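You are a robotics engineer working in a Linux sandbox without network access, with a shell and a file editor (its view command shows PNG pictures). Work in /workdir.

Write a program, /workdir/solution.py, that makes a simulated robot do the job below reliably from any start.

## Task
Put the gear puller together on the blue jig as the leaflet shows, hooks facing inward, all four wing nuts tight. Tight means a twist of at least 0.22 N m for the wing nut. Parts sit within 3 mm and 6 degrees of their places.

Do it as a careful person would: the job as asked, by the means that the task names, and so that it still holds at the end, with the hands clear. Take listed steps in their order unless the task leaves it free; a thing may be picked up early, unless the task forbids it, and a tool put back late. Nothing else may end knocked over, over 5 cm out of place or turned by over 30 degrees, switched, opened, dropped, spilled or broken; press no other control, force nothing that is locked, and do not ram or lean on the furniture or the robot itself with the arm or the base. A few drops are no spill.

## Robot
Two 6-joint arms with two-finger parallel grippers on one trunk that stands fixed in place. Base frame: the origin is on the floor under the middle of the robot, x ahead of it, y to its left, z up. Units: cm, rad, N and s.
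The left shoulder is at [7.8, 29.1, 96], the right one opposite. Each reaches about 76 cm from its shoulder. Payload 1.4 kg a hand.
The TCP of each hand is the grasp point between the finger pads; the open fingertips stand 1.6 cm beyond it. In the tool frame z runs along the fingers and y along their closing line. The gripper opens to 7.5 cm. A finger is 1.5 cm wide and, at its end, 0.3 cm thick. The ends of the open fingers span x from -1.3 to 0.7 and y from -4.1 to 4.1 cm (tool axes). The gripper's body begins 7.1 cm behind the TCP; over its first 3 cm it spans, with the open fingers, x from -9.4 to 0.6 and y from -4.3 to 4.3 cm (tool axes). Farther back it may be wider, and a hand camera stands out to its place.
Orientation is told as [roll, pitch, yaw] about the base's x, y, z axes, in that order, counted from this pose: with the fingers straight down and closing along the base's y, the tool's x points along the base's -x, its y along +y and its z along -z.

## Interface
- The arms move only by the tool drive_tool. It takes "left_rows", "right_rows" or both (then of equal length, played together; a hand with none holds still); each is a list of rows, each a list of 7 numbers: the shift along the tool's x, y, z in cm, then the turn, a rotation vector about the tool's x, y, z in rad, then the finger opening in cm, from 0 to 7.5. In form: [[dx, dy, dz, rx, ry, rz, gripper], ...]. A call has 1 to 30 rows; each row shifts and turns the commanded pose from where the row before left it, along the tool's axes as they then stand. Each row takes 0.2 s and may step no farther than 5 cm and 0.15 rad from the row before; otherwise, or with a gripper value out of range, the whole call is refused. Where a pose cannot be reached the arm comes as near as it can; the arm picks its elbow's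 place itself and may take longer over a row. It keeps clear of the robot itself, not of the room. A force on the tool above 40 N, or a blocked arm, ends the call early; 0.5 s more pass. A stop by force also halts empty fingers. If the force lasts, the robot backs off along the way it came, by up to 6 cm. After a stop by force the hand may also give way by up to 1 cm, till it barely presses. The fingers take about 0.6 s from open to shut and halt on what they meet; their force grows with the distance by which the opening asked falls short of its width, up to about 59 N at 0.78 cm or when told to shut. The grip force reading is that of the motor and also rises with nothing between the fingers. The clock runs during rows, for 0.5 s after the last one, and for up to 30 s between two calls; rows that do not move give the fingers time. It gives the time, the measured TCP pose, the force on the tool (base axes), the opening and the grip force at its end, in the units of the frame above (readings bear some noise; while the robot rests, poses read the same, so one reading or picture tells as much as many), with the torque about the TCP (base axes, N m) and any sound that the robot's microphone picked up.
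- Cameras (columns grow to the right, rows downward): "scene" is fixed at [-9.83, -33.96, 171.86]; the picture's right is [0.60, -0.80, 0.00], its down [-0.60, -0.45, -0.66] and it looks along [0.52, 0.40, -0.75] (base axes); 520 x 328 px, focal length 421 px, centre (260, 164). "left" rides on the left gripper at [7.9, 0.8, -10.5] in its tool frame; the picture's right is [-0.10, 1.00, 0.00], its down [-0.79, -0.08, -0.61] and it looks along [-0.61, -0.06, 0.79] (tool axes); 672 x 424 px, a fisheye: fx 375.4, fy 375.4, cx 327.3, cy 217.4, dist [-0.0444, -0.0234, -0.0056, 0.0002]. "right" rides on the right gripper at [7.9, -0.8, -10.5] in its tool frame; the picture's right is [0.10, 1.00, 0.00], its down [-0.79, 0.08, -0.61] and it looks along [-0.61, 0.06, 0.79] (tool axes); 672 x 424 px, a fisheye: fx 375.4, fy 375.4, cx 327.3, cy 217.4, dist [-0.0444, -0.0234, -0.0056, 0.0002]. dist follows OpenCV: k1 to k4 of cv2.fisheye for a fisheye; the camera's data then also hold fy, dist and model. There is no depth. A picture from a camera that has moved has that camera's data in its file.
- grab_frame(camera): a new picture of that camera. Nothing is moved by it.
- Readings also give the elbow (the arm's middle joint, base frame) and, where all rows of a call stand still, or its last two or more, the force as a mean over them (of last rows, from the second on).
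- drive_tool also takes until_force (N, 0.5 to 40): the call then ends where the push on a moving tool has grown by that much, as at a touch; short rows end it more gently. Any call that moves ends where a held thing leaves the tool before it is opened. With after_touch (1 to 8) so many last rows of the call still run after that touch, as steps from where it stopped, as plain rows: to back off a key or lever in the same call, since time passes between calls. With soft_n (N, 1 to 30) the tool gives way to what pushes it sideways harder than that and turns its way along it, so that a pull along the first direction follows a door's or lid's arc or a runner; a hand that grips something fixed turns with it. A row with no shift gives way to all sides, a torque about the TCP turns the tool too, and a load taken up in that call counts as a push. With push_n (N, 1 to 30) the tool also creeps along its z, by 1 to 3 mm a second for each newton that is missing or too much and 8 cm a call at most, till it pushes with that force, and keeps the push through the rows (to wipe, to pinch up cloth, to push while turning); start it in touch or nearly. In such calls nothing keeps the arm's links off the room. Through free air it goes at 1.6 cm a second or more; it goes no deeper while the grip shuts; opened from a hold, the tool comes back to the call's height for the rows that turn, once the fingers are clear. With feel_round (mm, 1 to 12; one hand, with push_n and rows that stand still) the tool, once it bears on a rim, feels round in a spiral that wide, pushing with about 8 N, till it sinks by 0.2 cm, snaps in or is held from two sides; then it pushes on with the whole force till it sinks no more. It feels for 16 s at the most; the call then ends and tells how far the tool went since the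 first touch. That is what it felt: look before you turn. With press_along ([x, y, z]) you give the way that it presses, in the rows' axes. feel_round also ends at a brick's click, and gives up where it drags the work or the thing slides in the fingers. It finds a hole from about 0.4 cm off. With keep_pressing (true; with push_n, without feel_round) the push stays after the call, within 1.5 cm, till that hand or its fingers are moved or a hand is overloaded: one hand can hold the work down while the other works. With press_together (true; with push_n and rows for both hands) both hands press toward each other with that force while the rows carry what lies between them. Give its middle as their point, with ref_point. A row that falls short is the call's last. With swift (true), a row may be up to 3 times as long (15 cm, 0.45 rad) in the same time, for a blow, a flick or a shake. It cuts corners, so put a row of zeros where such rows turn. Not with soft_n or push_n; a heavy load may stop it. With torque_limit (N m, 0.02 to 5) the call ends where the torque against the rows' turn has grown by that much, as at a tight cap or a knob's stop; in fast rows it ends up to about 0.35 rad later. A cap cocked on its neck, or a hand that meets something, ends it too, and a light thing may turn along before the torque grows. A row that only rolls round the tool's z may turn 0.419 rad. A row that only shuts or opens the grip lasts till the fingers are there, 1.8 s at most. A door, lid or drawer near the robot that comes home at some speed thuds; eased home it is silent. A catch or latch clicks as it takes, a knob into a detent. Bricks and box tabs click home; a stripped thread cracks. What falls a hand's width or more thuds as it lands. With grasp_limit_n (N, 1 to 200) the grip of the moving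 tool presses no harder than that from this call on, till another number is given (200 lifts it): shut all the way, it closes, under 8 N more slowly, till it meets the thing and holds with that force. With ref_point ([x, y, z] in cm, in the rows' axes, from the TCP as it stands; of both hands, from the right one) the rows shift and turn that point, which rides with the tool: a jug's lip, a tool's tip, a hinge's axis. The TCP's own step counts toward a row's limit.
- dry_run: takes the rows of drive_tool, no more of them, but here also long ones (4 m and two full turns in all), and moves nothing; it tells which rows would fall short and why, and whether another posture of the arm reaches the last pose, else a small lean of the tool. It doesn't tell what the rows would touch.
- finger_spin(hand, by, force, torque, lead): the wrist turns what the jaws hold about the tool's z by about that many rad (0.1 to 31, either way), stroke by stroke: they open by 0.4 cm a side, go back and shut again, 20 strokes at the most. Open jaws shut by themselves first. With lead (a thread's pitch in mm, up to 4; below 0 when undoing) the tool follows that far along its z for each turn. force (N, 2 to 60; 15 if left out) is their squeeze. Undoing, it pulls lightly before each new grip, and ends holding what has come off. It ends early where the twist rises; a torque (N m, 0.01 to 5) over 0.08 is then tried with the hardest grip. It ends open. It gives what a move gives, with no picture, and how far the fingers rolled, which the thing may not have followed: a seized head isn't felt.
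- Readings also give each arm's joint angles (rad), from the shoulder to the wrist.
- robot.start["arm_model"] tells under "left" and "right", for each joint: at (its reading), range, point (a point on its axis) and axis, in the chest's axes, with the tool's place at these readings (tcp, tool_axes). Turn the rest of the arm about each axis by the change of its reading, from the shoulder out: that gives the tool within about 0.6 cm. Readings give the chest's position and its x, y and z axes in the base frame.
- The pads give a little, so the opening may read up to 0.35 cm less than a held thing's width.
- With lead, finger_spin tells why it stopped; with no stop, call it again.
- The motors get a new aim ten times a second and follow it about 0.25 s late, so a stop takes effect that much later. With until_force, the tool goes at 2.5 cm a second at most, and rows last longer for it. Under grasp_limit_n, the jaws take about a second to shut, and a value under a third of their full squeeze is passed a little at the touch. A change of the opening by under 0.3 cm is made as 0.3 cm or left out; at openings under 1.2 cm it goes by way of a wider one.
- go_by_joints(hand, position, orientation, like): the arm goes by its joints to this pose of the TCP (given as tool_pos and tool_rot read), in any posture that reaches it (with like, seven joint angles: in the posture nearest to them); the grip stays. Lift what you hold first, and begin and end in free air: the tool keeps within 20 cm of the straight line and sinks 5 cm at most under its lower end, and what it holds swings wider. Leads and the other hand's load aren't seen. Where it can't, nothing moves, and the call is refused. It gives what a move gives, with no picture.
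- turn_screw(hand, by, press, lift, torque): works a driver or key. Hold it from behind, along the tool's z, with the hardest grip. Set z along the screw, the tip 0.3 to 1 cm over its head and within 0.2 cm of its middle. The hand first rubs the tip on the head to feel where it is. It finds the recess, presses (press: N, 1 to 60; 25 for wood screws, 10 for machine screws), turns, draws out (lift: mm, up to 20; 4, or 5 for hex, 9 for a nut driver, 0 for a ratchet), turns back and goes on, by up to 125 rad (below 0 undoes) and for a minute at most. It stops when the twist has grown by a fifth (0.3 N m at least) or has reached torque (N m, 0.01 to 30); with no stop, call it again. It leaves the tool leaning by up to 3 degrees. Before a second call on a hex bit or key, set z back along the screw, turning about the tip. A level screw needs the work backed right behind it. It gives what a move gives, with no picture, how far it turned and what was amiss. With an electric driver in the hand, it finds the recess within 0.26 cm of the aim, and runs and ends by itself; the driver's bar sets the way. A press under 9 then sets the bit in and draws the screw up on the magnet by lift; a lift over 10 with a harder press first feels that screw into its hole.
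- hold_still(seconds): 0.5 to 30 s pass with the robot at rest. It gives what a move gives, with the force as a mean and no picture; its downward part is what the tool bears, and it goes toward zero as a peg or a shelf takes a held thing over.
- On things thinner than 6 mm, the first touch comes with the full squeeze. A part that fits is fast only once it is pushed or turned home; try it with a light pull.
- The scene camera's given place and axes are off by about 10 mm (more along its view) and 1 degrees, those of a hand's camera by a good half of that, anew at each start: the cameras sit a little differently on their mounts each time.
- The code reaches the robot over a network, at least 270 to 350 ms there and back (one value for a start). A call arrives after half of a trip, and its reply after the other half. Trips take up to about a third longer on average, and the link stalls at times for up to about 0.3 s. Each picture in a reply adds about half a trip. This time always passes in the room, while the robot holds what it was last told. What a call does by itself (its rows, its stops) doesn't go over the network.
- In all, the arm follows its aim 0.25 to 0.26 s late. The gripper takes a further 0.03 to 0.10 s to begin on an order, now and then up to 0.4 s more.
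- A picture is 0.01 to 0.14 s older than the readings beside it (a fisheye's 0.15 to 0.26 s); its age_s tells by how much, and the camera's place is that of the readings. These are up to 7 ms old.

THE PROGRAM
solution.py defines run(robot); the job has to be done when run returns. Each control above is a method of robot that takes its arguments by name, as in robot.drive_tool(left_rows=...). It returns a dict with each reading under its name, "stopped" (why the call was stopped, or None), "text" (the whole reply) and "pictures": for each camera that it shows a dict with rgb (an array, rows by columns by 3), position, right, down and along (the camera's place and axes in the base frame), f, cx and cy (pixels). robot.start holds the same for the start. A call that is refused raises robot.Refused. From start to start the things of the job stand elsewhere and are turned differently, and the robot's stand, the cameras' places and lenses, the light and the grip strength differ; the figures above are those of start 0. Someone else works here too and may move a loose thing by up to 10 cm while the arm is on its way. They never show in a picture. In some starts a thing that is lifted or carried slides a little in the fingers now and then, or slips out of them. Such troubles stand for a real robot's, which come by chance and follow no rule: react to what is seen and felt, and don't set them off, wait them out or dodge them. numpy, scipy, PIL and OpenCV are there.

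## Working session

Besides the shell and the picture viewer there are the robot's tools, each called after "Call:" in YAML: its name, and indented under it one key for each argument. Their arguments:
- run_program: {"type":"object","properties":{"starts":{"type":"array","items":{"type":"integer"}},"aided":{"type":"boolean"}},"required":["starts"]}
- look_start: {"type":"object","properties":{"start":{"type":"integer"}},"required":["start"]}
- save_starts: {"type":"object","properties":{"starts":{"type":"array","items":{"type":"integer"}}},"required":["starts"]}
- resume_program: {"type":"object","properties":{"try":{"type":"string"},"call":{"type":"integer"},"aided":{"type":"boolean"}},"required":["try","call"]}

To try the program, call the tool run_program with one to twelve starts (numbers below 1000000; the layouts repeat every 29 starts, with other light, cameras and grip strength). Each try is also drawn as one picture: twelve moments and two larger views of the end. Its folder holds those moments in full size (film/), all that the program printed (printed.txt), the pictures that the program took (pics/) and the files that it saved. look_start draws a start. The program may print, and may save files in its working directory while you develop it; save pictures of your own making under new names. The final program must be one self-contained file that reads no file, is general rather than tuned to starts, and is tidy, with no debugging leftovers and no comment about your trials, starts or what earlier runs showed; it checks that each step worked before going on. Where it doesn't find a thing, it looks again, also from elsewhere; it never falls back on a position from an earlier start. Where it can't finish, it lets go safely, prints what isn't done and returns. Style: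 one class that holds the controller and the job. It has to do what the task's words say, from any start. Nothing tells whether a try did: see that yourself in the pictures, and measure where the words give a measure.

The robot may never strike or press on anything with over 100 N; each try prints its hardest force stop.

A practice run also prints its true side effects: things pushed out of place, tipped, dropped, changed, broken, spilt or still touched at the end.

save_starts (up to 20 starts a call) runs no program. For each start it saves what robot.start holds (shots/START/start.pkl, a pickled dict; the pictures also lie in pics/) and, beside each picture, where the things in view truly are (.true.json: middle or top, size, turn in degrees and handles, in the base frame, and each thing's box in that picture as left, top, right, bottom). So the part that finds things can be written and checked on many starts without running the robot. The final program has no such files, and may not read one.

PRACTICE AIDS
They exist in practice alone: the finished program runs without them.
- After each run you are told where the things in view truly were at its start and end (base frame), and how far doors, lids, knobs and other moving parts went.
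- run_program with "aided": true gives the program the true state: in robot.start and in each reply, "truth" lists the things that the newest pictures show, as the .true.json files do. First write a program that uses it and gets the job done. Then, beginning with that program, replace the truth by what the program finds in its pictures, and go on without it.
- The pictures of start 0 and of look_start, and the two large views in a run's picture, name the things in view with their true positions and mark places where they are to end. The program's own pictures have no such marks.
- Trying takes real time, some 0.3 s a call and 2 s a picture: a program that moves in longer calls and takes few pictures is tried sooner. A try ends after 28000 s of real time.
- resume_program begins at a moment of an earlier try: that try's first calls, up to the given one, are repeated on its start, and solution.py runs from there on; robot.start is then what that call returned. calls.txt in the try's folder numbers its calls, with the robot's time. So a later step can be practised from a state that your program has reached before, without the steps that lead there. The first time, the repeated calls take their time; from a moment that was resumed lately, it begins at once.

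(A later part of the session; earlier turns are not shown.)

```bash
cd /workdir; sed -n 312,368p src/a_geom.py; cat src/c_arm.py src/e_sur.py
```

```text
        return []
    k = k[np.unique(np.linspace(0, len(k) - 1, 220).astype(int))]
    points = carry(pose, shape.points[k])
    at, normals, scale = across(view, points, shape.along[k] @ pose[:3, :3].T)
    span = np.minimum(shape.length[k] * scale, 6)
    middle = points.mean(0)
    sight = middle - view.pose[:3, 3]
    sideways = unit(np.cross(sight, view.pose[:3, 1]))
    ways = np.array([sideways, unit(np.cross(sight, sideways))]) * np.linalg.norm(sight) / view.lens.f
    flow = np.stack([pixels_of(view, points + way) - at for way in ways])
    steps = np.arange(-reach, reach + 0.1, 1.5)
    grid = np.stack(np.meshgrid(steps, steps, indexing='ij'), -1)
    strength = contrast(view, at + np.einsum('abk,knc->abnc', grid, flow), normals, np.zeros(1))[0][..., 0]
    score = strength @ span / span.sum()
    tops = np.argwhere(score == ndimage.maximum_filter(score, 5))
    tops = tops[np.argsort(-score[tuple(tops.T)])[:count]]
    return [frame(grid[a, b] @ ways) for a, b in tops]


def refit(views, shape, pose, pivot, spread, others, reach, turns):
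    """The best fit of a lying shape that may be turned, and shifted by up to reach pixels of the first view."""
    fits = [Item(pose=pose, match=0.0)]
    for angle in turns:
        start = level(*pivot, angle) @ frame(-pivot) @ pose
        for shift in slide(views[0], shape, start, reach, others, 2):
            place = ground(views[0], pixels_of(views[0], pivot + shift[:3, 3]), pivot[2])
            fits.append(settle(views, shape, frame(place - pivot) @ start, frame(place), spread, others, (4, 3, 3, 2.5, 2.5)))
    return max(fits, key=lambda fit: fit.match)


# ---------------------------------------------------------------- the table from above

CELL = 0.4
CELLS = np.stack(np.meshgrid(np.arange(10, 95, CELL), np.arange(-95, 105, CELL), indexing='ij'), -1)


def cell_of(points):
    """The index of the cells under points."""
    index = np.round((points[..., :2] - CELLS[0, 0]) / CELL).astype(int)
    return tuple(np.moveaxis(np.clip(index, 0, np.subtract(CELLS.shape[:2], 1)), -1, 0))


def disc(radius):
    return (np.hypot(*np.ogrid[-int(radius):int(radius) + 1, -int(radius):int(radius) + 1]) <= radius).astype(np.uint8)


def gather(views, verdicts, points, prior=1e-3):
    """The mean of the views' verdicts, which are pairs of pictures of a value and its weight, at points."""
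    total, count = 0, prior
    for view, verdict in zip(views, verdicts):
        value, weight = np.moveaxis(sample(verdict, pixels_of(view, points)), -1, 0)
        weight = weight / (1 + (np.linalg.norm(points - view.pose[:3, 3], axis=-1) / 45) ** 6)
        total, count = total + weight * value, count + weight
    return (total / count).astype(np.float32)


def floor_plan(views, height, test):


# ---------------------------------------------------------------- the arms

JOINTS = [0, 1, 3, 4, 5, 6]
HOME = np.array([0, 0, 1, 1, 1, 0]) * np.pi / 2
PARKED = np.array([-0.8, 0.0, 1.7, 1.25, 1.57, 0])
TAUT = 0.46                                             # the elbow's reading under which a stretched arm no longer follows
FRICTION = np.array([8, 30, 20, 21, 22, 17]) * 1e-3     # by how much a link trails its aim
PLAY = np.array([2.7, 1.6, 0.6, 1.4, 2.7, 1.2]) * 1e-3  # by how much a link trails its motor
SCATTER = np.array([2.5, 5, 7, 4, 3.5, 3]) * 1e-3       # how uncertain a joint's small step is
PLINTH = np.array([(0, 0, 82.9), (17.4, 44, 3.6)])      # the middle and the half sizes of the room kept round the robot's plate
HULL = np.vstack([finger_corners(4, 1).reshape(-1, 3), finger_corners(4, -1).reshape(-1, 3),
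                  list(product((0, -4.4, -8.6), (-5.6, 5.6), (-4.8, -8))), list(product((7.6, 9), (-1.2, 1.2), (-11.2, -12.6)))])
STIFFNESS = np.array([80, 80, 80, 10, 10, 10.0])        # N m per rad
DOUBT = np.r_[[0.04] * 6, [0.5] * 3, [0.01] * 3, [0.2] * 3, [0.01] * 3]   # joint zeros, camera mount, arm's foot


def picture_pose(picture):
    u, _, v = np.linalg.svd(np.array([picture['right'], picture['down'], picture['along']]).T)
    return frame(picture['position'], u @ v)


def tool_frame(place, angles):
    return frame(place, Rotation.from_euler('xyz', angles).as_matrix() @ DOWN)


def adjoint(pose):
    """Carries a small shift and turn from a frame's own axes into those that it is given in."""
    axes = pose[:3, :3]
    return np.block([[axes, np.cross(pose[:3, 3], axes.T).T], [np.zeros((3, 3)), axes]])


def make_arm(name, start):
    """An arm's links as they stand with the upper arm up and the fingers down."""
    model = start['arm_model'][name]
    chest = np.round(start['chest position'], 1)
    pose, points, axes = np.eye(4), [], []
    for joint, home in zip(JOINTS, HOME):
        point, axis = np.array(model['point'][joint]) + chest, unit(np.array(model['axis'][joint]))
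        points.append(carry(pose, point))
        axes.append(pose[:3, :3] @ axis)
        pose = pose @ frame(point) @ frame(axes=turn(axis * (home - model['at'][joint]))) @ frame(-point)
    points, tcp = np.array(points), carry(pose, np.array(model['tcp']) + chest)
    wrist = np.array([points[3, 0], points[0, 1], points[4, 2]])
    steps = np.diff([points[0], points[1], points[2], points[3], wrist, tcp], axis=0) * (1, 0, 1)
    tool = tool_frame(start[name + '_tool_pos'], start[name + '_tool_rot'])
    return Item(name=name, foot=points[0], steps=steps, signs=np.round(np.sum(axes * np.array([Z, Y, Y, Y, X, Z]), 1)),
                limits=np.array(model['range'])[JOINTS], mount=inverse(tool) @ picture_pose(start['pictures'][name]),
                error=np.zeros(18), aim=None, grip=7.5, sag=np.array([0, -4, -5, 0, 0, 0]) * 1e-3, friction=FRICTION.copy(), held=None,
                white=None)


def forward(arm, joints, true=True):
    """The tool's pose at joint readings, truly or as the robot reckons it; with the joints' places and axes."""
    pose = frame(arm.foot) @ nudge(arm.error[12:] * true)
    angles = (joints + arm.error[:6] * true - HOME) * arm.signs
    points, axes = [], []
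    for axis, angle, sign, step in zip((Z, Y, Y, Y, X, Z), angles, arm.signs, [*arm.steps[:4], np.zeros(3), arm.steps[4]]):
        points.append(pose[:3, 3])
        axes.append(pose[:3, :3] @ axis * sign)
        spin = turn(axis * angle)
        pose = pose @ frame(spin @ step, spin)
    return pose @ frame(axes=DOWN), np.array(points), np.array(axes)


def tool_at(arm, joints):
    return forward(arm, joints)[0]


def jacobian(arm, joints, point=None):
    """How a point on the tool moves and the tool turns with each joint, in the base's axes."""
    pose, points, axes = forward(arm, joints)
    return np.vstack([np.cross(axes, (pose[:3, 3] if point is None else point) - points).T, axes.T])


def reckoned(arm, joints):
    """The tool's poses, as the robot reckons them, at many joint readings."""
    angles = (joints - HOME) * arm.signs
    pitches = np.cumsum(angles[:, :4] * (0, 1, 1, 1), 1)
    reach = np.exp(1j * pitches) @ (arm.steps[:4, 2] + 1j * arm.steps[:4, 0])
    axes = (Rotation.from_euler('ZYX', np.c_[angles[:, 0], pitches[:, 3], angles[:, 4]]) * Rotation.from_rotvec(angles[:, 5:] * Z)).as_matrix()
    poses = np.tile(np.eye(4), (len(joints), 1, 1))
    poses[:, :3, :3] = axes @ DOWN
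    poses[:, :3, 3] = arm.foot + np.c_[reach.imag * np.cos(angles[:, 0]), reach.imag * np.sin(angles[:, 0]), reach.real] + axes @ arm.steps[4]
    return poses


def body_gap(arm, joints):
    """How far the hand stays outside the room that the robot keeps round its own plate and the arm's foot."""
    points = carry(reckoned(arm, joints), HULL)
    plate = np.max(np.abs(points - PLINTH[0]) - PLINTH[1], -1)
    foot = np.maximum(np.linalg.norm((points - arm.foot)[..., :2], axis=-1) - 7, points[..., 2] - 101)
    return np.minimum(plate, foot).min(-1)


def postures(arm, poses, margin):
    """The joint readings that put the tool truly at each of many poses; not a number where one is out of reach."""
    local = inverse(frame(arm.foot) @ nudge(arm.error[12:])) @ poses
    axes = local[..., :3, :3] * np.diag(DOWN)
    wrist = local[..., :3, 3] - axes @ arm.steps[4]
    yaw = np.arctan2(wrist[..., 1], wrist[..., 0])
    flat = (axes[..., 0, :] + 1j * axes[..., 1, :]) * np.exp(-1j * yaw)[..., None]
    pitch = np.arctan2(flat[..., 2].real, axes[..., 2, 2])
    lean, roll = -np.arcsin(np.clip(flat[..., 2].imag, -1, 1)), np.arctan2(flat[..., 0].imag, flat[..., 1].imag)
    base, upper, lower, hand = arm.steps[:4, 2] + 1j * arm.steps[:4, 0]
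    reach = wrist[..., 2] + 1j * np.hypot(wrist[..., 0], wrist[..., 1]) - hand * np.exp(1j * pitch) - base
    bend = np.arccos(np.clip((abs(reach) ** 2 - abs(upper) ** 2 - abs(lower) ** 2) / (2 * abs(upper * lower)), -1, 1))
    shoulder = np.angle(reach) - np.angle(abs(upper) + abs(lower) * np.exp(1j * bend)) - np.angle(upper)
    elbow = bend - np.angle(lower) + np.angle(upper)
    joints = np.stack([yaw, shoulder, elbow, pitch - shoulder - elbow, lean, roll], -1) * arm.signs + HOME - arm.error[:6]
    within = np.all((joints > arm.limits[:, 0] + margin) & (joints < arm.limits[:, 1] - margin), -1) & (joints[..., 2] > TAUT + margin)
    return np.where(within[..., None], joints, np.nan)


def solve(arm, pose, margin=0.07):
    joints = postures(arm, pose, margin)
    return None if np.isnan(joints[0]) or pose[0, 3] < 38 and body_gap(arm, joints[None])[0] < 12 * margin - 0.7 else joints


def hand_pose(place, yaw, tilt=0.0, lean=0.0):
    """A tool pose: tilt swings the fingers forward about their closing line, lean swings them to the left."""
    return frame(place, turn(Z * yaw) @ turn(X * lean) @ turn(-Y * tilt) @ DOWN)

    def picture_from(self, arm, joints):
        """Takes a picture from a stance; gives none if the arm can't get there."""
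        with suppress(Failed):
            self.travel(arm, joints, 7.5)
            return [self.look(arm)]
        return []

    def sweep(self, shift):
        """Takes pictures of the whole table top, each arm on its side."""
        views = []
        for arm, rows in zip(self.arms[::-1], ((-50, -35, -20, -5), (0, 15, 30, 45))):
            spots = []
            for number, y in enumerate(rows):
                for x in (-17, 0, 16)[::1 if number % 2 else -1]:
                    way = (carry(self.jig.pose, (x + shift[0], y + shift[1], 0)) - arm.foot) * (1, 1, 0)
                    spot = arm.foot * (1, 1, 0) + unit(way) * np.clip(np.linalg.norm(way), 20, 56) + Z * PLATE
                    if all(np.linalg.norm(spot - other) > 8 for other in spots):
                        views += self.picture_from(arm, next(self.viewpoints(arm, spot, (30, 35, 26), (shift[2],), (0.1, -0.1, 0.3, -0.3, 0.5)), None))
                        spots.append(spot)
        return views

    def inspect(self, point, distances=(22, 26, 30, 35)):
        """Takes pictures of a place from up to three sides."""
        arm = min(self.arms, key=lambda arm: np.linalg.norm(point - arm.foot) - 8 * (arm is self.active))
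        views = []
        for yaws, tilts in (((0.8, 0.5), (0.3, 0.1, 0.5, -0.2)), ((0,), (-0.3, -0.1, 0.1, 0.3, 0.5)), ((-0.8, -0.5), (0.3, 0.1, 0.5, -0.2))):
            views += self.picture_from(arm, next(self.viewpoints(arm, point, distances, yaws, tilts), None))
        return views

    def review(self, views, least=0.45):
        """Forgets the loose parts that these views don't confirm, and finds all that are missing, with a closer look at unclear ones."""
        for part in list(self.parts):
            near = self.best_views(views, middle_of(part), 3)
            if part.seat is None and len(near) > 1 and np.linalg.norm(near[0].pose[:3, 3] - middle_of(part)) < 40:
                fit = settle(near, part.shape, part.pose, frame(middle_of(part)), np.array([0.15, 0.15, 0.05, 0.01, 0.01, 0.05]), self.others(near[0], part))
                self.note('review', part.kind, fit.match)
                if fit.match < min(0.42, 0.75 * part.merit):
                    self.parts.remove(part)
        known = list(self.parts)
        self.find_parts(views)
        if unclear := [part for part in self.parts if part not in known and part.merit < 0.5]:
            for part in unclear:
                views += self.inspect(middle_of(part), (19, 22, 26, 30, 35))
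            self.parts = [part for part in self.parts if part not in unclear]
            self.find_parts(views, least)

    def search(self, views=()):
        """Sweeps the table, each time from other places, till all parts are known."""
        views = list(views)
        for shift, least in (((0, 0, 0), 0.42), ((7, -7, 0.4), 0.37), ((-5, 7, -0.4), 0.3))[bool(views):]:
            if any(map(self.missing, KINDS)):
                views += self.sweep(shift)
                self.review(views, least)

    def get_ready(self):
        """Finds the jig, calibrates both arms on it, and finds everything else."""
        views = self.find_jig()
        self.boxes = self.stand + [(self.jig.pose @ frame((17, 0, -1), turn(Y * 0.25)) @ frame((2, 0, 14)), np.array([2, 29, 14]))]
        for arm in self.arms:
            self.learn_arm(arm)
        views += self.sweep((0, 0, 0))
        self.sharpen(views)
        self.chart(views)
        self.review(views, 0.37)
        self.search(views)

    def seek(self, part, places):
        """Looks for a part that isn't where it was thought to be: round the likely places first, then everywhere."""
        self.parts.remove(part)
        views = []
        for distances, place in product(((22, 26, 30, 35), (36, 32, 28)), places):
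            if self.missing(part.kind):
                views += self.inspect(place, distances)
                self.review(views)
        self.search()
```

```bash
cd /workdir; cat src/d_ctl.py src/e_cal.py
```

```text
class Failed(Exception):
    """A step of the job can't be done."""


class Assembler:
    """The controller and the job."""

    def __init__(self, robot):
        self.robot, self.now = robot, robot.start
        self.arms = [make_arm(name, robot.start) for name in ('left', 'right')]
        self.jig = Item(kind='jig', shape=jig_shape(), pose=None)
        self.seats = seats()
        self.fixtures, self.parts, self.sightings, self.active = [self.jig], [], [], None
        self.stand = [(level(0, 0, TABLE - 10), np.array([200, 200, 10])), (level(0, 0, 81.5), np.array([15.5, 42.5, 1.7]))]
        self.stand += [(level(*arm.foot[:2], 90), np.array([4.5, 4.5, 8])) for arm in self.arms]
        self.boxes, self.leaflet, self.top, self.heights = self.stand, None, None, None
        self.landmark, self.setbacks, self.chance = self.jig.shape, [], np.random.default_rng(0)

    # ------------------------------------------------------------ moving

    def joints(self, arm):
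        """The joint readings, made finer with the reading of the tool's place."""
        coarse = np.array(self.now[arm.name + '_joint angles'])[JOINTS]
        slope = jacobian(arm, coarse)[:3]
        off = self.now[arm.name + '_tool_pos'] - forward(arm, coarse, False)[0][:3, 3]
        return coarse + slope.T @ np.linalg.solve(slope @ slope.T + 1200 * np.eye(3), off)

    def stance(self, arm):
        """The joint readings less the play in the gears."""
        joints = self.joints(arm)
        return joints - PLAY * np.clip((arm.aim - joints) / (0.8 * FRICTION - 1.6 * PLAY), -1, 1)

    def tool(self, arm):
        return tool_at(arm, self.stance(arm))

    def opening(self, arm):
        return self.now[arm.name + '_opening']

    def anchor(self, arm, aim=None):
        """Makes the commanded pose known, by commanding an aim or else the present joints outright."""
        arm.aim = self.joints(arm) if aim is None else aim
        pose = forward(arm, arm.aim, False)[0]
        angles = Rotation.from_matrix(pose[:3, :3] @ DOWN).as_euler('xyz')
        with suppress(self.robot.Refused):
            self.now = self.robot.go_by_joints(hand=arm.name, position=pose[:3, 3].tolist(), orientation=angles.tolist(),
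                                               like=np.insert(arm.aim, 2, 0).tolist())

    def rows(self, arm, aims, grips, pace):
        """Rows that lead through joint aims, split where a step is too long, and the aim after each."""
        rows, passed = [], []
        aim, pose = arm.aim, forward(arm, arm.aim, False)[0]
        for goal, grip in zip(aims, grips):
            count = 1
            while True:
                stops = [aim + (goal - aim) * k / count for k in range(1, count + 1)]
                poses = [pose] + [forward(arm, stop, False)[0] for stop in stops]
                steps = np.array([gap(a, b) for a, b in zip(poses, poses[1:])])
                size = max(np.linalg.norm(steps[:, :3], axis=1).max() / pace, np.linalg.norm(steps[:, 3:], axis=1).max() / 0.147)
                if size <= 1:
                    break
                count = max(count + 1, int(count * size))
            rows += [[*step.tolist(), float(grip)] for step in steps]
            passed += stops
            aim, pose = goal, poses[-1]
        return rows, passed

    def drive(self, arm, aims, grips=None, pace=4.9, **options):
        """Plays joint aims, a row or more for each.  Returns False where a limit on the torque ended it."""
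        aims = np.clip(aims, arm.limits[:, 0] + 0.01, arm.limits[:, 1] - 0.01)
        rows, passed = self.rows(arm, aims, np.broadcast_to(arm.grip if grips is None else grips, len(aims)), pace)
        for first in range(0, len(rows), 30):
            self.now = self.robot.drive_tool(**{arm.name + '_rows': rows[first:first + 30]}, **options)
            arm.aim, arm.grip = passed[first:first + 30][-1], rows[first:first + 30][-1][6]
            stopped = self.now['stopped'] or any('out of reach' in key for key in self.now)
            if stopped:
                self.anchor(arm)
            if arm.held is not None and abs(self.opening(arm) - arm.held.width) > 0.35:
                raise Failed(f'a {arm.held.kind} slipped')
            if stopped and 'torque_limit' in options:
                return False
            if stopped:
                raise Failed('the arm was stopped')
        return True

    def slack(self, arm, joints):
        """The aim that leaves the joints where they are, in the middle of their friction."""
        if arm.held is None:
            return joints + arm.sag
        middle = carry(tool_at(arm, joints) @ arm.held.grip, KINDS[arm.held.kind].middle)
        return joints + arm.sag + jacobian(arm, joints, middle)[2] * 0.0981 * KINDS[arm.held.kind].mass / STIFFNESS

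    def friction(self, arm, joints):
        """By how much each joint trails its aim: the shoulder the more, the farther the arm reaches."""
        tool, points, _ = forward(arm, joints)
        return arm.friction + np.eye(6)[1] * 5e-4 * (np.hypot(*((points[3] + tool[:3, 3]) / 2 - points[1])[:2]) - 40)

    def go(self, arm, stops, learn=True, **options):
        """Pulls the joints through stances against their friction, and learns how far they trail."""
        stops, start = np.array(stops), self.stance(arm)
        ways = np.clip(np.diff(stops, axis=0, prepend=[start]) / 0.0015, -1, 1)
        aims = [self.slack(arm, stop) + self.friction(arm, stop) * way for stop, way in zip(stops, ways)]
        self.drive(arm, aims + aims[-1:], **options)
        stance = self.stance(arm)
        if learn and np.abs(stops[-1] - stance).max() < 0.025:
            moved = (np.abs(ways[-1]) > 0.99) & ((stance - start) * ways[-1] > 0.004)
            miss = np.clip(stops[-1] - stance, -0.012, 0.012) * moved
            arm.sag = np.clip(arm.sag + (0, 0.2, 0.2, 0.15, 0.1, 0.05) * miss, -0.016, 0.012)
            arm.friction = np.clip(arm.friction + 0.08 * miss * ways[-1], 0.6 * FRICTION, 1.5 * FRICTION)

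    def line(self, arm, *goals, pace=1.5, **options):
        """Moves the tool straight from pose to pose."""
        stops = []
        for start, goal in zip([self.tool(arm), *goals], goals):
            way = gap(start, goal)
            count = int(max(np.linalg.norm(way[:3]) / pace, np.linalg.norm(way[3:]) / 0.14)) + 1
            stops += [solve(arm, start @ nudge(way * (k + 1) / count), 0.02) for k in range(count)]
        if stops[-1] is None:
            raise Failed('a pose is out of reach')
        self.go(arm, [stop for stop in stops if stop is not None], **options)

    def lift(self, arm, height, **options):
        """Raises the tool straight up, as far as the arm can."""
        tool = self.tool(arm)
        goals = (frame(Z * rise) @ tool for rise in np.linspace(0, height, int(height / 1.4) + 2)[1:])
        if goals := list(takewhile(lambda goal: solve(arm, goal, 0.02) is not None, goals)):
            self.line(arm, *goals, **options)

    def reach(self, arm, goal, sideways, upward, turned=0.03, tries=3, point=Z):
        """Closes in on a tool pose with the fewest, finest joints.  Gives the miss of a point on the tool, in tolerances."""
        within = np.array([sideways, sideways, upward, turned, turned, turned])
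        for attempt in range(tries + 1):
            stance = self.stance(arm)
            tool = tool_at(arm, stance)
            miss = np.r_[carry(goal, point) - carry(tool, point), rotvec(goal[:3, :3] @ tool[:3, :3].T)] / within
            if np.abs(miss).max() < 1 or attempt == tries:
                return np.abs(miss).max()
            slope = jacobian(arm, stance, carry(tool, point)) / within[:, None]
            noise = np.sum((slope * SCATTER) ** 2, 0)
            options = []
            for used in np.array(list(product((0, 1), repeat=6)))[1:]:
                step = np.linalg.solve((slope * used).T @ (slope * used) + 30 * np.eye(6), (slope * used).T @ miss)
                options.append((np.sum((slope @ step - miss) ** 2) + noise @ used, step))
            self.go(arm, [stance + min(options, key=lambda option: option[0])[1]])

    def set_grip(self, arm, opening, force=200):
        self.drive(arm, [self.slack(arm, self.stance(arm))] * 3, [arm.grip, opening, opening], grasp_limit_n=force)

    # ------------------------------------------------------------ keeping clear

    def surroundings(self, without=()):
        """The points of all things that stand about."""
        held = [arm.held for arm in self.arms]
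        return np.vstack([np.zeros(3)] + [carry(thing.pose, thing.shape.cloud) for thing in self.fixtures + self.parts
                                          if thing.pose is not None and thing not in without and thing not in held])

    def box_gap(self, points, radii=0):
        """How far sets of points are from the big surfaces."""
        gaps = []
        for pose, half in self.boxes:
            over = np.abs(carry(inverse(pose), points)) - half
            gaps.append((np.linalg.norm(np.maximum(over, 0), axis=-1) + np.minimum(over.max(-1), 0) - radii).min(-1))
        return np.min(gaps, 0)

    def clearance(self, tool, cloud, width, opening):
        """How far the hand is from everything else."""
        points = hand_points(tool, opening)
        near = cloud[(cloud[:, 2] > np.min(points[:, 2] - HAND[:, 3]) - 3) & (np.abs(cloud[:, :2] - tool[:2, 3]).max(1) < 17)]
        return hand_gap(carry(inverse(tool), near), width, opening).min(initial=min(self.box_gap(points, HAND[:, 3]), 3))

    def headroom(self, arm, joints, cloud, tree, opening):
        """How far the hand and its load are from everything else."""
        tool = tool_at(arm, joints)
        room = min(self.clearance(tool, cloud, min(opening, arm.grip), max(opening, self.opening(arm))), body_gap(arm, joints[None])[0])
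        if arm.held is not None:
            load = carry(tool @ arm.held.grip, thin(arm.held.shape.cloud, 1.0))
            room = min(room, tree.query(load, distance_upper_bound=3)[0].min(), self.box_gap(load))
        return room

    def travel(self, arm, goal, opening=None):
        """Goes to joints by the simplest way that keeps clear of everything."""
        if goal is None:
            raise Failed('a pose is out of reach')
        if self.active is not arm:
            self.park(self.active)
            self.anchor(arm)
            self.active = arm
        opening = arm.grip if opening is None else opening
        start, cloud = self.stance(arm), self.surroundings()
        tree, up = cKDTree(cloud), np.array([0, -0.12, 0, 0, 0, 0])
        ends = [min(self.headroom(arm, joints, cloud, tree, opening) - 0.1, 2.5) for joints in (start, goal)]
        tucked = [np.array([joints[0], 0.25, 1.6, 1.15, 1.57, joints[5]]) for joints in (start, goal)]
        best = None
        for via in ([], [start + up], [goal + up], [start + up, goal + up], [start + up, tucked[0], goal + up],
                    [start + up, tucked[1], goal + up], [start + up, *tucked, goal + up], [*tucked]):
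            stops, path = [start, *via, goal], []
            for a, b in zip(stops, stops[1:]):
                count = int(np.abs(b - a) @ (50, 50, 30, 20, 20, 12) / 3) + 1
                path += [a + (b - a) * (k + 1) / count for k in range(count)]
            run = np.cumsum(np.linalg.norm(np.diff([tool_at(arm, q)[:3, 3] for q in [start, *path]], axis=0), axis=1))
            wanted = np.minimum(np.minimum(ends[0] + 0.25 * run, ends[1] + 0.25 * (run[-1] - run)), 2.5)
            lack = max(need - self.headroom(arm, q, cloud, tree, opening) for q, need in zip(path, wanted))
            if best is None or lack < best[0] - 0.2:
                best = lack, stops[1:]
            if lack <= 0:
                break
        stops = []
        for before, stop in zip([start, *best[1]], best[1]):
            stops += [before + (stop - before) * 0.03, stop - (stop - before) * 0.08, stop]
        self.go(arm, stops, grips=opening)

    def hover(self, arm, poses, opening=None):
        """Goes to the first of some tool poses that is well in reach, or else just in reach, ready for fine work."""
        found = (solve(arm, pose, margin) for margin, pose in product((0.12, 0.02), poses))
        self.travel(arm, next((joints for joints in found if joints is not None), None), opening)
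        self.anchor(arm, arm.aim)

    def park(self, arm):
        if arm is not None:
            self.travel(arm, PARKED)

    # ------------------------------------------------------------ seeing

    def camera(self, arm, joints):
        return tool_at(arm, joints) @ arm.mount @ nudge(arm.error[6:12])

    def look(self, arm):
        picture = self.robot.grab_frame(camera=arm.name)['pictures'][arm.name]
        return self.view_of(arm, picture, self.stance(arm), self.opening(arm))

    def view_of(self, arm, picture, joints, opening):
        """A hand camera's picture, with the hand and its load masked out."""
        view = make_view(picture, self.camera(arm, joints))
        view.arm, view.joints, view.opening, view.tool = arm, joints, opening, tool_at(arm, joints)
        view.whole = view.usable.copy()
        blocks = [np.array(list(product((0.6, -4), (-5.6, 5.6), (-6.5, -9))))]
        for side in (1, -1):
            corners = finger_corners(opening, side)
            blocks += [corners[k:k + 2].reshape(-1, 3) for k in range(len(corners) - 1)]
        for block in blocks:
            paint(view.usable, view, carry(view.tool, block), 0, 3)
        if arm.white is None:
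            black = np.median(colours(view)[cv2.erode(view.whole - view.usable, disc(14)) > 0], axis=0) + 2
            arm.white = black.mean() / black
        view.white = arm.white
        return view

    # ------------------------------------------------------------ calibrating

    def calibrate(self, move_jig):
        """Fits the joints' zeros, the cameras' mounts and the arms' feet to all sightings of the jig."""
        scale = np.r_[DOUBT, DOUBT, np.array([5, 5, 0.5]) * (1 if move_jig else 1e-6)]
        for _ in range(3):
            normal, pull = np.eye(39), -np.r_[self.arms[0].error, self.arms[1].error, 0, 0, 0] / scale
            for sighting in self.sightings:
                arm = sighting.arm
                first = 18 * (arm is self.arms[1])
                mount = arm.mount @ nudge(arm.error[6:12])
                tool, slope = tool_at(arm, sighting.joints), np.zeros((6, 39))
                miss = gap(tool, self.jig.pose @ sighting.camera @ inverse(mount))
                slope[:, first:first + 6] = np.kron(np.eye(2), tool[:3, :3].T) @ jacobian(arm, sighting.joints)
                slope[:, first + 6:first + 12] = adjoint(mount)
                slope[:, first + 12:first + 18] = adjoint(inverse(tool) @ frame(arm.foot))
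                slope[:, 36:] = -adjoint(inverse(tool) @ self.jig.pose)[:, [0, 1, 5]]
                slope *= scale
                weight = np.linalg.inv(sighting.doubt)
                weight /= 1 + miss @ weight @ miss / 40
                normal += slope.T @ weight @ slope
                pull += slope.T @ weight @ miss
            step = np.linalg.solve(normal, pull) * scale
            self.arms[0].error += step[:18]
            self.arms[1].error += step[18:36]
            self.jig.pose = self.jig.pose @ level(step[36], step[37], 0, step[38])

    def jig_fit(self, view, doubt):
        """Where the jig appears in a view, when its pose is uncertain by about doubt cm; None if it isn't seen."""
        shape, others = self.landmark, self.others(view, self.jig)
        starts = [self.jig.pose] if len(outline(view, shape, self.jig.pose, others)) >= 150 else []
        if doubt > 1:
            starts.append(best_patch(floor_plan([view], PLATE, jig_colour), JIG_SIZE, PLATE)[0])
        rough, fits = doubt > 0.35, []
        for start in starts:
            for shift in slide(view, shape, start, min(24 * doubt, 40), others, 3) if rough else [np.eye(4)]:
                fits.append(settle([view], shape, shift @ start, shift @ view.tool, np.repeat([1, 0.05], 3) * min(doubt, 1),
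                                   others, (10, 8, 6, 4, 3, 2.5, 2.5) if rough else (6, 4, 3, 2.5, 2.5)))
        best = max(fits, key=lambda fit: fit.match, default=None)
        return best if best and best.match > 0.5 else None

    def register(self, view):
        """Moves a view till it agrees with the jig.  Gives what leads from true poses to those that the arm takes them for."""
        fit = self.jig_fit(view, 0.2) or self.jig_fit(view, 0.5)
        slip = fit.pose @ inverse(self.jig.pose) if fit else np.eye(4)
        self.note('jig', fit and fit.match, carry(slip, carry(view.tool, Z)) - carry(view.tool, Z))
        view.pose, view.tool = inverse(slip) @ view.pose, inverse(slip) @ view.tool
        return slip

    def sight_jig(self, view, doubt, move_jig=False):
        """Uses a view of the jig to calibrate."""
        fit = self.jig_fit(view, doubt)
        if fit:
            self.sightings.append(Item(arm=view.arm, joints=view.joints, camera=inverse(fit.pose) @ view.pose,
                                       doubt=fit.doubt + np.diag(np.repeat([0.06, 0.002], 3) ** 2)))
            self.calibrate(move_jig)
        return fit

    def sharpen(self, views):
        """Calibrates with whatever these views show of the jig, and brings their poses up to date."""
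        for view in views:
            view.pose, view.tool = self.camera(view.arm, view.joints), tool_at(view.arm, view.joints)
            if not any(sighting.joints is view.joints for sighting in self.sightings):
                self.sight_jig(view, 0.3, True)
        for view in views:
            view.pose, view.tool = self.camera(view.arm, view.joints), tool_at(view.arm, view.joints)

    def others(self, view, thing):
        """The shapes and poses of what may hide a thing in a view."""
        return [(other.shape, view.tool @ other.grip if other is view.arm.held else other.pose)
                for other in self.fixtures + self.parts if other is not thing and other.pose is not None]

    def viewpoints(self, arm, target, distances, yaws, tilts):
        """Joints from which the camera looks at a point, in clear air."""
        cloud, radial = self.surroundings(), np.arctan2(*(target - arm.foot)[1::-1])
        for distance, yaw, tilt in product(distances, yaws, tilts):
            pose = hand_pose((0, 0, 0), radial + yaw, tilt)
            pose[:3, 3] = target - pose[:3, :3] @ (LENS + distance * np.array([-0.33, 0, 0.944]))
            joints = solve(arm, pose, 0.12)
            if joints is not None and joints[2] > TAUT + 0.18 and pose[2, 3] > 84 and self.clearance(pose, cloud, 0, 7.5) > 2.2:
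                yield joints

    def find_jig(self):
        """Looks over the table from above with every camera till the blue plate shows."""
        self.park(self.arms[1])
        views = []
        for yaws in ((0.75, 0.25), (1.0, 0.5, 0, -0.4)):
            for arm, yaw in product(self.arms, yaws):
                self.travel(arm, np.array([yaw, -0.13, 1.7, 1.27, 1.57, 0]), 7.5)
                views.append(self.look(arm))
            self.jig.pose, share = best_patch(floor_plan(views, PLATE, jig_colour), JIG_SIZE, PLATE)
            if share > 0.5:
                return views
        raise Failed('the jig was not found')

    def learn_arm(self, arm, count=8):
        """Looks at the jig from stances as unlike each other as can be."""
        options = [joints for spot in ((0, 0, 0), (-6, 5, 0), (5, 3, 0), (-5, -6, 0), (4, -6, 0))
                   for joints in self.viewpoints(arm, carry(self.jig.pose, spot), (22, 30), np.linspace(-1.5, 1.5, 7), (-0.3, 0, 0.3, 0.6))]
        for joints in list(options[::3]):
            options += [joints + (0, 0, 0, 0, lean, 0) - (lean * 0.45 * arm.signs[0] * arm.signs[4], 0.04, 0, 0, 0, 0) for lean in (-0.3, 0.3)]
        cloud = self.surroundings()
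        options = np.array([joints for joints in options if self.clearance(tool_at(arm, joints), cloud, 0, 7.5) > 2.2])
        chosen = [options[np.abs(options - options.mean(0)).sum(1).argmin()]]
        while len(chosen) < count:
            apart = np.linalg.norm((options[:, None] - chosen) * (1.5, 1, 1, 1, 2, 0.7), axis=2).min(1)
            chosen.append(options[apart.argmax()])
        seen = 0
        while chosen:
            here = self.joints(arm) if seen else chosen[0]
            self.travel(arm, chosen.pop(np.abs(np.array(chosen) - here).max(1).argmin()), 7.5)
            seen += bool(self.sight_jig(self.look(arm), (3, 2, 1.5, 1)[min(seen, 3)], True))
        if seen < count / 2:
            raise Failed('the jig is not where it seemed to be')
```

```bash
cd /workdir; cat src/f_plan.py src/g_job.py
```

```text
    # ------------------------------------------------------------ planning

    def strain(self, arm, tools, bent=0.08):
        """What it costs an arm to stand with its tool at poses; infinite where it can't with its elbow so far bent."""
        joints = postures(arm, tools, 0.08)
        tilt = np.arcsin(np.clip(-tools[..., 2, 0], -1, 1))
        cost = (4 * (tilt - 0.1) ** 2 + 0.1 * joints[..., 5] ** 2 + 5 * np.maximum(joints[..., 0] - 1, 0)
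                + np.interp(joints[..., 2] - TAUT, (0.08, 0.2, 0.33, 0.53, 1.7, 2.2), (12, 5, 1, 0, 0, 5)))
        if np.any(close := np.isfinite(cost) & (tools[..., 0, 3] < 38)):
            cost[close] += np.interp(body_gap(arm, joints[close]), (0.1, 1.5), (5, 0), left=np.nan)
        for tool in (tool for other, tool in self.setbacks if other is arm):
            near = np.linalg.norm(tools[..., :3, 3] - tool[:3, 3], axis=-1) < 4
            cost += 1.5 * (near & (np.sum(tools[..., :3, :3] * tool[:3, :3], (-1, -2)) > 2.9))
        return np.where(np.isnan(cost) | (tools[..., 2, 2] > -0.55) | (joints[..., 2] < TAUT + bent), np.inf, cost)

    def crowding(self, tools, widths, openings, cloud):
        """What the want of room costs the hand at poses, while its fingers move between widths and openings."""
        _, first, back = np.unique(np.c_[tools.reshape(-1, 16), widths].round(3) + 0, axis=0, return_index=True, return_inverse=True)
        tools, widths, openings = tools[first], widths[first], openings[first]
        points = hand_points(tools, openings)
        surfaces = self.box_gap(points, HAND[:, 3]) + 0.03
        cost = np.where(surfaces < 0, np.inf, 2 * np.maximum(1.2 - self.box_gap(points[:, HAND[:, 3] > 0], HAND[HAND[:, 3] > 0, 3]), 0))
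        cloud = cloud[cloud[:, 2] > points[surfaces >= 0, :, 2].min(initial=100) - 0.5]
        apart = cKDTree(thin(tools[:, :3, 3], 1.5)).query(cloud)[0]
        cloud = np.vstack([np.zeros(3), cloud[apart < 4.5], thin(cloud[(apart >= 4.5) & (apart < 17)], 0.6)])
        for k in np.array_split(np.flatnonzero(surfaces >= 0), len(tools) // 50 + 1):
            room = hand_gap((cloud - tools[k, None, :3, 3]) @ tools[k, :3, :3], widths[k, None], openings[k, None]).min(1, initial=1)
            cost[k] += np.where(room < 0.02, np.inf, 6 * np.maximum(0.45 - room, 0))
        return cost[back.ravel()]

    def hold_costs(self, part, poses, lift, spare, bent=0.08):
        """For each pose of a part, each arm and each grip: what it costs to hold it there and straight above, and to open by spare."""
        grips = grips_of(part.kind)
        tools = np.array(poses)[:, None] @ grips.tools
        costs = np.stack([np.maximum(self.strain(arm, tools, bent), self.strain(arm, frame(Z * lift) @ tools, bent)) for arm in self.arms], 1)
        which, k = np.nonzero(np.isfinite(costs).any(1))
        if len(k):
            costs[which, :, k] += self.crowding(tools[which, k], grips.widths[k], (grips.widths + spare)[k], self.surroundings([part]))[:, None]
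        return costs

    def turning(self, nut, seat, rise):
        """A nut's poses on its bolt, clockwise in steps; for each, each arm and each grip, the cost and how many steps are free."""
        poses = [self.jig.pose @ seat.pose @ level(0, 0, rise, -NOTCH * k) for k in range(round(2 * np.pi / NOTCH))]
        costs = self.hold_costs(nut, poses, OVER_WINGS, 1.3, 0.22) + np.where(grips_of('nut').widths < 1, np.inf, 0)
        ahead = np.array([np.roll(costs, -k, 0) for k in range(13)])
        free = np.cumprod(np.isfinite(ahead), 0)
        return poses, np.where(free[0], np.where(free, ahead, 0).sum(0) / np.maximum(free.sum(0), 1), np.inf), free.sum(0) - 1

    def seat_goals(self, part, seat):
        """The poses in which a part may be let go on its seat, and their costs for each arm and grip."""
        if part.kind == 'nut':
            poses, costs, free = self.turning(part, seat, seat.drop)
            goals = [Item(pose=frame(-Z * seat.drop) @ pose, seat=seat, short=seat.drop) for pose in poses]
            return goals, np.where(free < 3, np.inf, costs + 0.6 * np.maximum(10 - free, 0))
        shorts = (0.3, 0.5, 0.7) if part.kind == 'washer' else (0, 0.25)
        goals = [Item(pose=self.jig.pose @ seat.pose @ alike, seat=seat, short=short) for short in shorts for alike in KINDS[part.kind].alike]
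        costs = self.hold_costs(part, [frame(Z * goal.short) @ goal.pose for goal in goals], seat.drop + 0.6, 0.7)
        return goals, costs + np.array([2 * (goal.short - shorts[0]) for goal in goals])[:, None, None]

    def rests(self, part, axes):
        """Free, level places on the table and boards for a part turned so, and what their tightness costs."""
        free = self.top & (ndimage.maximum_filter(self.heights, 3) == ndimage.minimum_filter(self.heights, 3))
        free &= ~inside(self.jig.pose, np.add(JIG_SIZE, 1))
        free[cell_of(self.surroundings([part] + self.fixtures))] = False
        room = ndimage.distance_transform_edt(free) * CELL
        points = (thin(part.shape.cloud, 0.7) - KINDS[part.kind].middle) @ axes.T
        places = CELLS[::6, ::6][room[::6, ::6] > 1.5]
        room = room[cell_of(places[:, None] + points[:, :2])].min(1)
        places, room = places[room > 1.1], room[room > 1.1]
        poses = np.tile(frame(axes=axes) @ frame(np.negative(KINDS[part.kind].middle)), (len(places), 1, 1))
        poses[:, :2, 3] += places
        poses[:, 2, 3] = self.heights[cell_of(places)] - (part.shape.cloud @ axes[2]).min()
        return poses, 0.6 * np.maximum(4 - room, 0)

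    def rest_goals(self, part, leans, before, after=None):
        """The best free places for a part, given the costs of each arm and grip on the way there and on from there."""
        grips, ranked = grips_of(part.kind), []
        period = 2 * np.pi / max(len([alike for alike in KINDS[part.kind].alike if alike[2, 2] > 0]), 1)
        for lean, price in leans:
            k = np.flatnonzero(over_ground(part.kind, lean) & np.isfinite(before if after is None else np.minimum(before, after)).any(0))
            for yaw in np.arange(0, period if abs(lean[2, 2]) > 0.999 else 2 * np.pi, np.pi / 6) if len(k) else ():
                poses, tight = self.rests(part, turn(Z * yaw) @ lean)
                for pose, cost in zip(poses, tight + price):
                    ranked.append((cost, pose, k))
        ranked = [ranked[k] for k in self.chance.permutation(len(ranked))[:700]]
        for number, (cost, pose, k) in enumerate(ranked):
            strain = np.array([self.strain(arm, pose @ grips.tools[k]) for arm in self.arms])
            onward = 0 if after is None else min((0.5 * strain + after[:, k]).min(), 40)
            ranked[number] = (cost + (before[:, k] + 0.5 * strain).min() + onward, cost, pose)
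        ranked = sorted((entry for entry in ranked if np.isfinite(entry[0])), key=lambda entry: entry[0])[:6]
        goals = [Item(pose=pose, seat=None) for _, _, pose in ranked]
        if not goals:
            return [], np.full((0, *before.shape), np.inf)
        costs = 0.5 * self.hold_costs(part, [goal.pose for goal in goals], 2, 1.0)
        onward = 0 if after is None else np.minimum((costs + after).min((1, 2)), 40)
        return goals, costs + (onward + np.array([cost for _, cost, _ in ranked]))[:, None, None]

    def best_move(self, part, before, goals, costs):
        total, grips = before + costs, grips_of(part.kind)
        if not np.isfinite(total).any():
            return Item(cost=np.inf)
        goal, arm, k = np.unravel_index(total.argmin(), total.shape)
        return Item(part=part, arm=self.arms[arm], tool=grips.tools[k], width=grips.widths[k], cost=total.min(), arrived=False, **vars(goals[goal]))

    def plan(self, part, goals, costs, direct=True):
        """The next move of a part on its way to one of the goals: there, or to a place where it is gripped anew."""
        kind, grips = KINDS[part.kind], grips_of(part.kind)
        before = grips.costs + 0.5 * self.hold_costs(part, [part.pose], 2, 1.2)[0]
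        moves = [self.best_move(part, before, goals, costs) if direct else Item(cost=np.inf)]
        if moves[0].cost > DETOUR + 3 and np.isfinite(before).any():
            rest = max(kind.rests, key=lambda rest: rest[2] @ part.pose[2, :3])
            after = grips.costs + costs.min(0)
            if kind.topple and rest is not STANDING:
                leans = [(turn(unit(rotvec(rest)) * kind.topple * share), 4 * share) for share in (0.3, 0.65, 1)]
                moves.append(self.best_move(part, before, *self.rest_goals(part, leans, before)))
                lying = np.where(over_ground(part.kind, rest), grips.costs, np.full((2, 1), np.inf))
                after = lying + self.rest_goals(part, leans, lying)[1].min(0, initial=np.inf)
            if len(moves) < 2 or np.isinf(moves[1].cost):
                moves.append(self.best_move(part, before, *self.rest_goals(part, [(rest, 0)], before, after)))
            moves[-1].cost += DETOUR
        return min(moves, key=lambda move: move.cost)

    def in_the_way(self, seats, margin):
        """The loose parts that lie over or near seats."""
        tree = cKDTree(np.vstack([carry(self.jig.pose @ seat.pose, KINDS[seat.kind].shape.cloud)[:, :2] for seat in seats]))
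        return [part for part in self.parts if part.seat is None and tree.query(carry(part.pose, part.shape.cloud)[:, :2])[0].min() < margin]

    def suits(self, part, seat):
        """Whether a part is free to go on a seat: a jaw has to lie on the right side for it."""
        return part.seat is None and part.kind == seat.kind and (part.kind != 'jaw' or part.pose[2, 2] * seat.pose[2, 2] > 0)

    def aside(self, part):
        seat = next(seat for seat in self.seats + [None] if seat is None or seat.part is None and self.suits(part, seat))
        if seat is None:
            raise Failed('a jaw lies on its wrong side')
        return self.plan(part, *self.seat_goals(part, seat), direct=False)

    def next_move(self, seat):
        """The next move toward filling a seat: what lies in the way is cleared first."""
        for part in self.parts:
            if part.seat is None:
                self.lay(part)
        blocking = self.in_the_way([seat], 1.0)
        for part in sorted(self.in_the_way([other for other in self.seats if other.part is None], 1.6), key=lambda part: -KINDS[part.kind].mass):
            if (part.kind != seat.kind or part in blocking[1:]) and np.isfinite((move := self.aside(part)).cost):
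                return move
        parts = [part for part in blocking if self.suits(part, seat)] or [part for part in self.parts if self.suits(part, seat)]
        if not parts:
            raise Failed(f'no {seat.kind} is at hand')
        goals, costs = self.seat_goals(parts[0], seat)
        moves = []
        for part in sorted(parts, key=lambda part: np.linalg.norm(part.pose[:3, 3] - goals[0].pose[:3, 3]) + 30 * (part.pose[2, 2] < 0.5)):
            if not moves or min(move.cost for move in moves) > 3:
                moves.append(self.plan(part, goals, costs))
        best = min(moves, key=lambda move: move.cost)
        if np.isfinite(best.cost) and np.isfinite(costs).any():
            return best
        places = np.array([part.pose[:3, 3] for part in parts] + [goals[0].pose[:3, 3]])
        for other in self.parts:
            if other.seat is None and other not in parts and cKDTree(places).query(carry(other.pose, other.shape.cloud))[0].min() < 6:
                if np.isfinite((move := self.aside(other)).cost):
                    return move
        raise Failed(f'no way was found to bring a {seat.kind} to its place')

    # ------------------------------------------------------------ taking

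    def relocate(self, view, part):
        """Fits a lying part to a close view, starting from where it is thought to be."""
        lean = 0.01 + 0.2 * part.sway
        turns = {'washer': (0,), 'bolt': (0, -0.35, 0.35)}.get(part.kind, np.arange(-1, 2) * 0.5 / part.shape.radius)
        fit = refit([view], part.shape, part.pose, middle_of(part), np.array([0.3, 0.3, 0.04 + 0.03 * part.shape.radius, lean, lean, 0.15]),
                    self.others(view, part), 36, turns)
        self.note('refit', part.kind, fit.match, gap(part.pose, fit.pose))
        if fit.match < 0.45:
            raise Failed(f'a {part.kind} is not where it was')
        part.pose = fit.pose

    def held_fit(self, view, part):
        """Finds how a part sits in the fingers."""
        whole, pads = Item(**{**vars(view), 'usable': view.whole}), view.tool @ frame(Z)
        fingers = fingers_in(view)
        spread, swing = np.array([0.15, 0.05, 0.15, 0.03, 0.08, 0.06]), 0.5 / part.shape.radius
        fit = settle([whole], part.shape, view.tool @ part.grip, pads, spread, fingers)
        if fit.match < 0.6 or part.kind == 'bolt':
            droop = unit(pads[:3, :3].T @ np.cross(Z, carry(view.tool @ part.grip, KINDS[part.kind].middle) - pads[:3, 3]))
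            turns = [Y * 0, Y * swing, -Y * swing] + [droop * angle for angle in (0.07, 0.13, 0.19) if part.shape.radius > 5]
            for way, spin in product(turns, (0, -0.35, 0.35) if part.kind == 'bolt' else (0,)):
                start = pads @ frame(axes=turn(way)) @ frame(-Z) @ part.grip @ level(0, 0, 0, spin)
                for shift in slide(whole, part.shape, start, 24, fingers):
                    shift = frame(shift[:3, 3] - view.tool[:3, 1] * (view.tool[:3, 1] @ shift[:3, 3]))
                    other = settle([whole], part.shape, shift @ start, shift @ pads, spread, fingers, (4, 3, 3, 2.5, 2.5))
                    fit = other if other.match > fit.match + 0.03 else fit
        self.note('held', part.kind, fit.match, gap(part.grip, inverse(view.tool) @ fit.pose), self.opening(view.arm))
        if fit.match < 0.4:
            raise Failed(f'a {part.kind} sits wrongly in the fingers')
        if fit.match > min(0.6, part.clarity - 0.1):
            part.grip, part.clarity = inverse(view.tool) @ fit.pose, fit.match

    def touch_down(self, arm, pose):
        """Brings the tool just over a pose where it or its load meets the ground, and lowers it with the shoulder till it bears."""
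        joints, shoulder = solve(arm, pose, 0.0), np.eye(6)[1]
        if joints is None:
            raise Failed('a pose is out of reach')
        step = shoulder * 0.35 / jacobian(arm, joints)[2, 1]
        self.line(arm, tool_at(arm, joints + step), pace=1.0, learn=False)
        self.reach(arm, tool_at(arm, joints + step), 0.12, 0.25)
        stance = self.stance(arm)
        stance = stance + step * (pose[2, 3] - 0.1 - tool_at(arm, stance)[2, 3]) / 0.35
        self.drive(arm, [self.bearing(arm, stance, pose[:3, 3], 2) + shoulder * self.friction(arm, stance)] * 2)

    def shut(self, arm, part, width, force):
        """Shuts the fingers on a part and checks its width."""
        self.set_grip(arm, 0, force)
        part.grip, part.width, part.clarity, arm.held = inverse(self.tool(arm)) @ part.pose, self.opening(arm), 0, part
        self.note('shut', width, part.width, self.now[arm.name + '_finger_force'])
        if not -0.42 < part.width - width < 0.25:
            arm.held = None
            self.set_grip(arm, max(width, part.width) + 1)
            raise Failed(f'a {part.kind} was missed')

    def take(self, move):
        """Looks at a part from close by and picks it up.  Returns False if it lies otherwise than the move was planned for."""
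        part, arm = move.part, move.arm
        planned = part.pose @ move.tool
        roomy = hand_gap(carry(inverse(planned), self.surroundings([part])), move.width, move.width + 1.8).min() > 0.3
        self.hover(arm, [frame(Z * rise) @ planned @ frame(-Z * back) for rise, back in ((1, 4.5), (0, 4.5), (3, 2), (2, 0))],
                   move.width + (1.8 if roomy else 1.2))
        self.relocate(self.look(arm), part)
        pose = part.pose @ move.tool
        if np.linalg.norm((pose - planned)[:2, 3]) > 0.8 or np.abs(gap(planned, pose)[3:]).max() > 0.12:
            return False
        before = pose @ frame(-2.5 * Z)
        before = frame(2 * Z) @ pose if solve(arm, before, 0.03) is None else before
        self.line(arm, before)
        self.reach(arm, before, 0.15, 0.4, tries=2)
        if self.box_gap(hand_points(planned, move.width + 1)[HAND[:, 3] == 0]) < 0.2:
            self.touch_down(arm, pose)
        else:
            self.line(arm, pose)
            self.reach(arm, pose, 0.12, 0.12, tries=5)
        self.note('reach', gap(pose, self.tool(arm)))
        if np.abs(carry(self.tool(arm), Z) - carry(pose, Z)).max() > 0.55:
            raise Failed(f'the fingers did not get round a {part.kind}')
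        self.shut(arm, part, move.width, 200)
        part.grip = inverse(move.tool @ nudge(gap(pose, self.tool(arm)) * (1, 0, 1, 0, 1, 0)))
        self.lift(arm, 4, pace=0.8)
        self.held_fit(self.look(arm), part)
        return True
```

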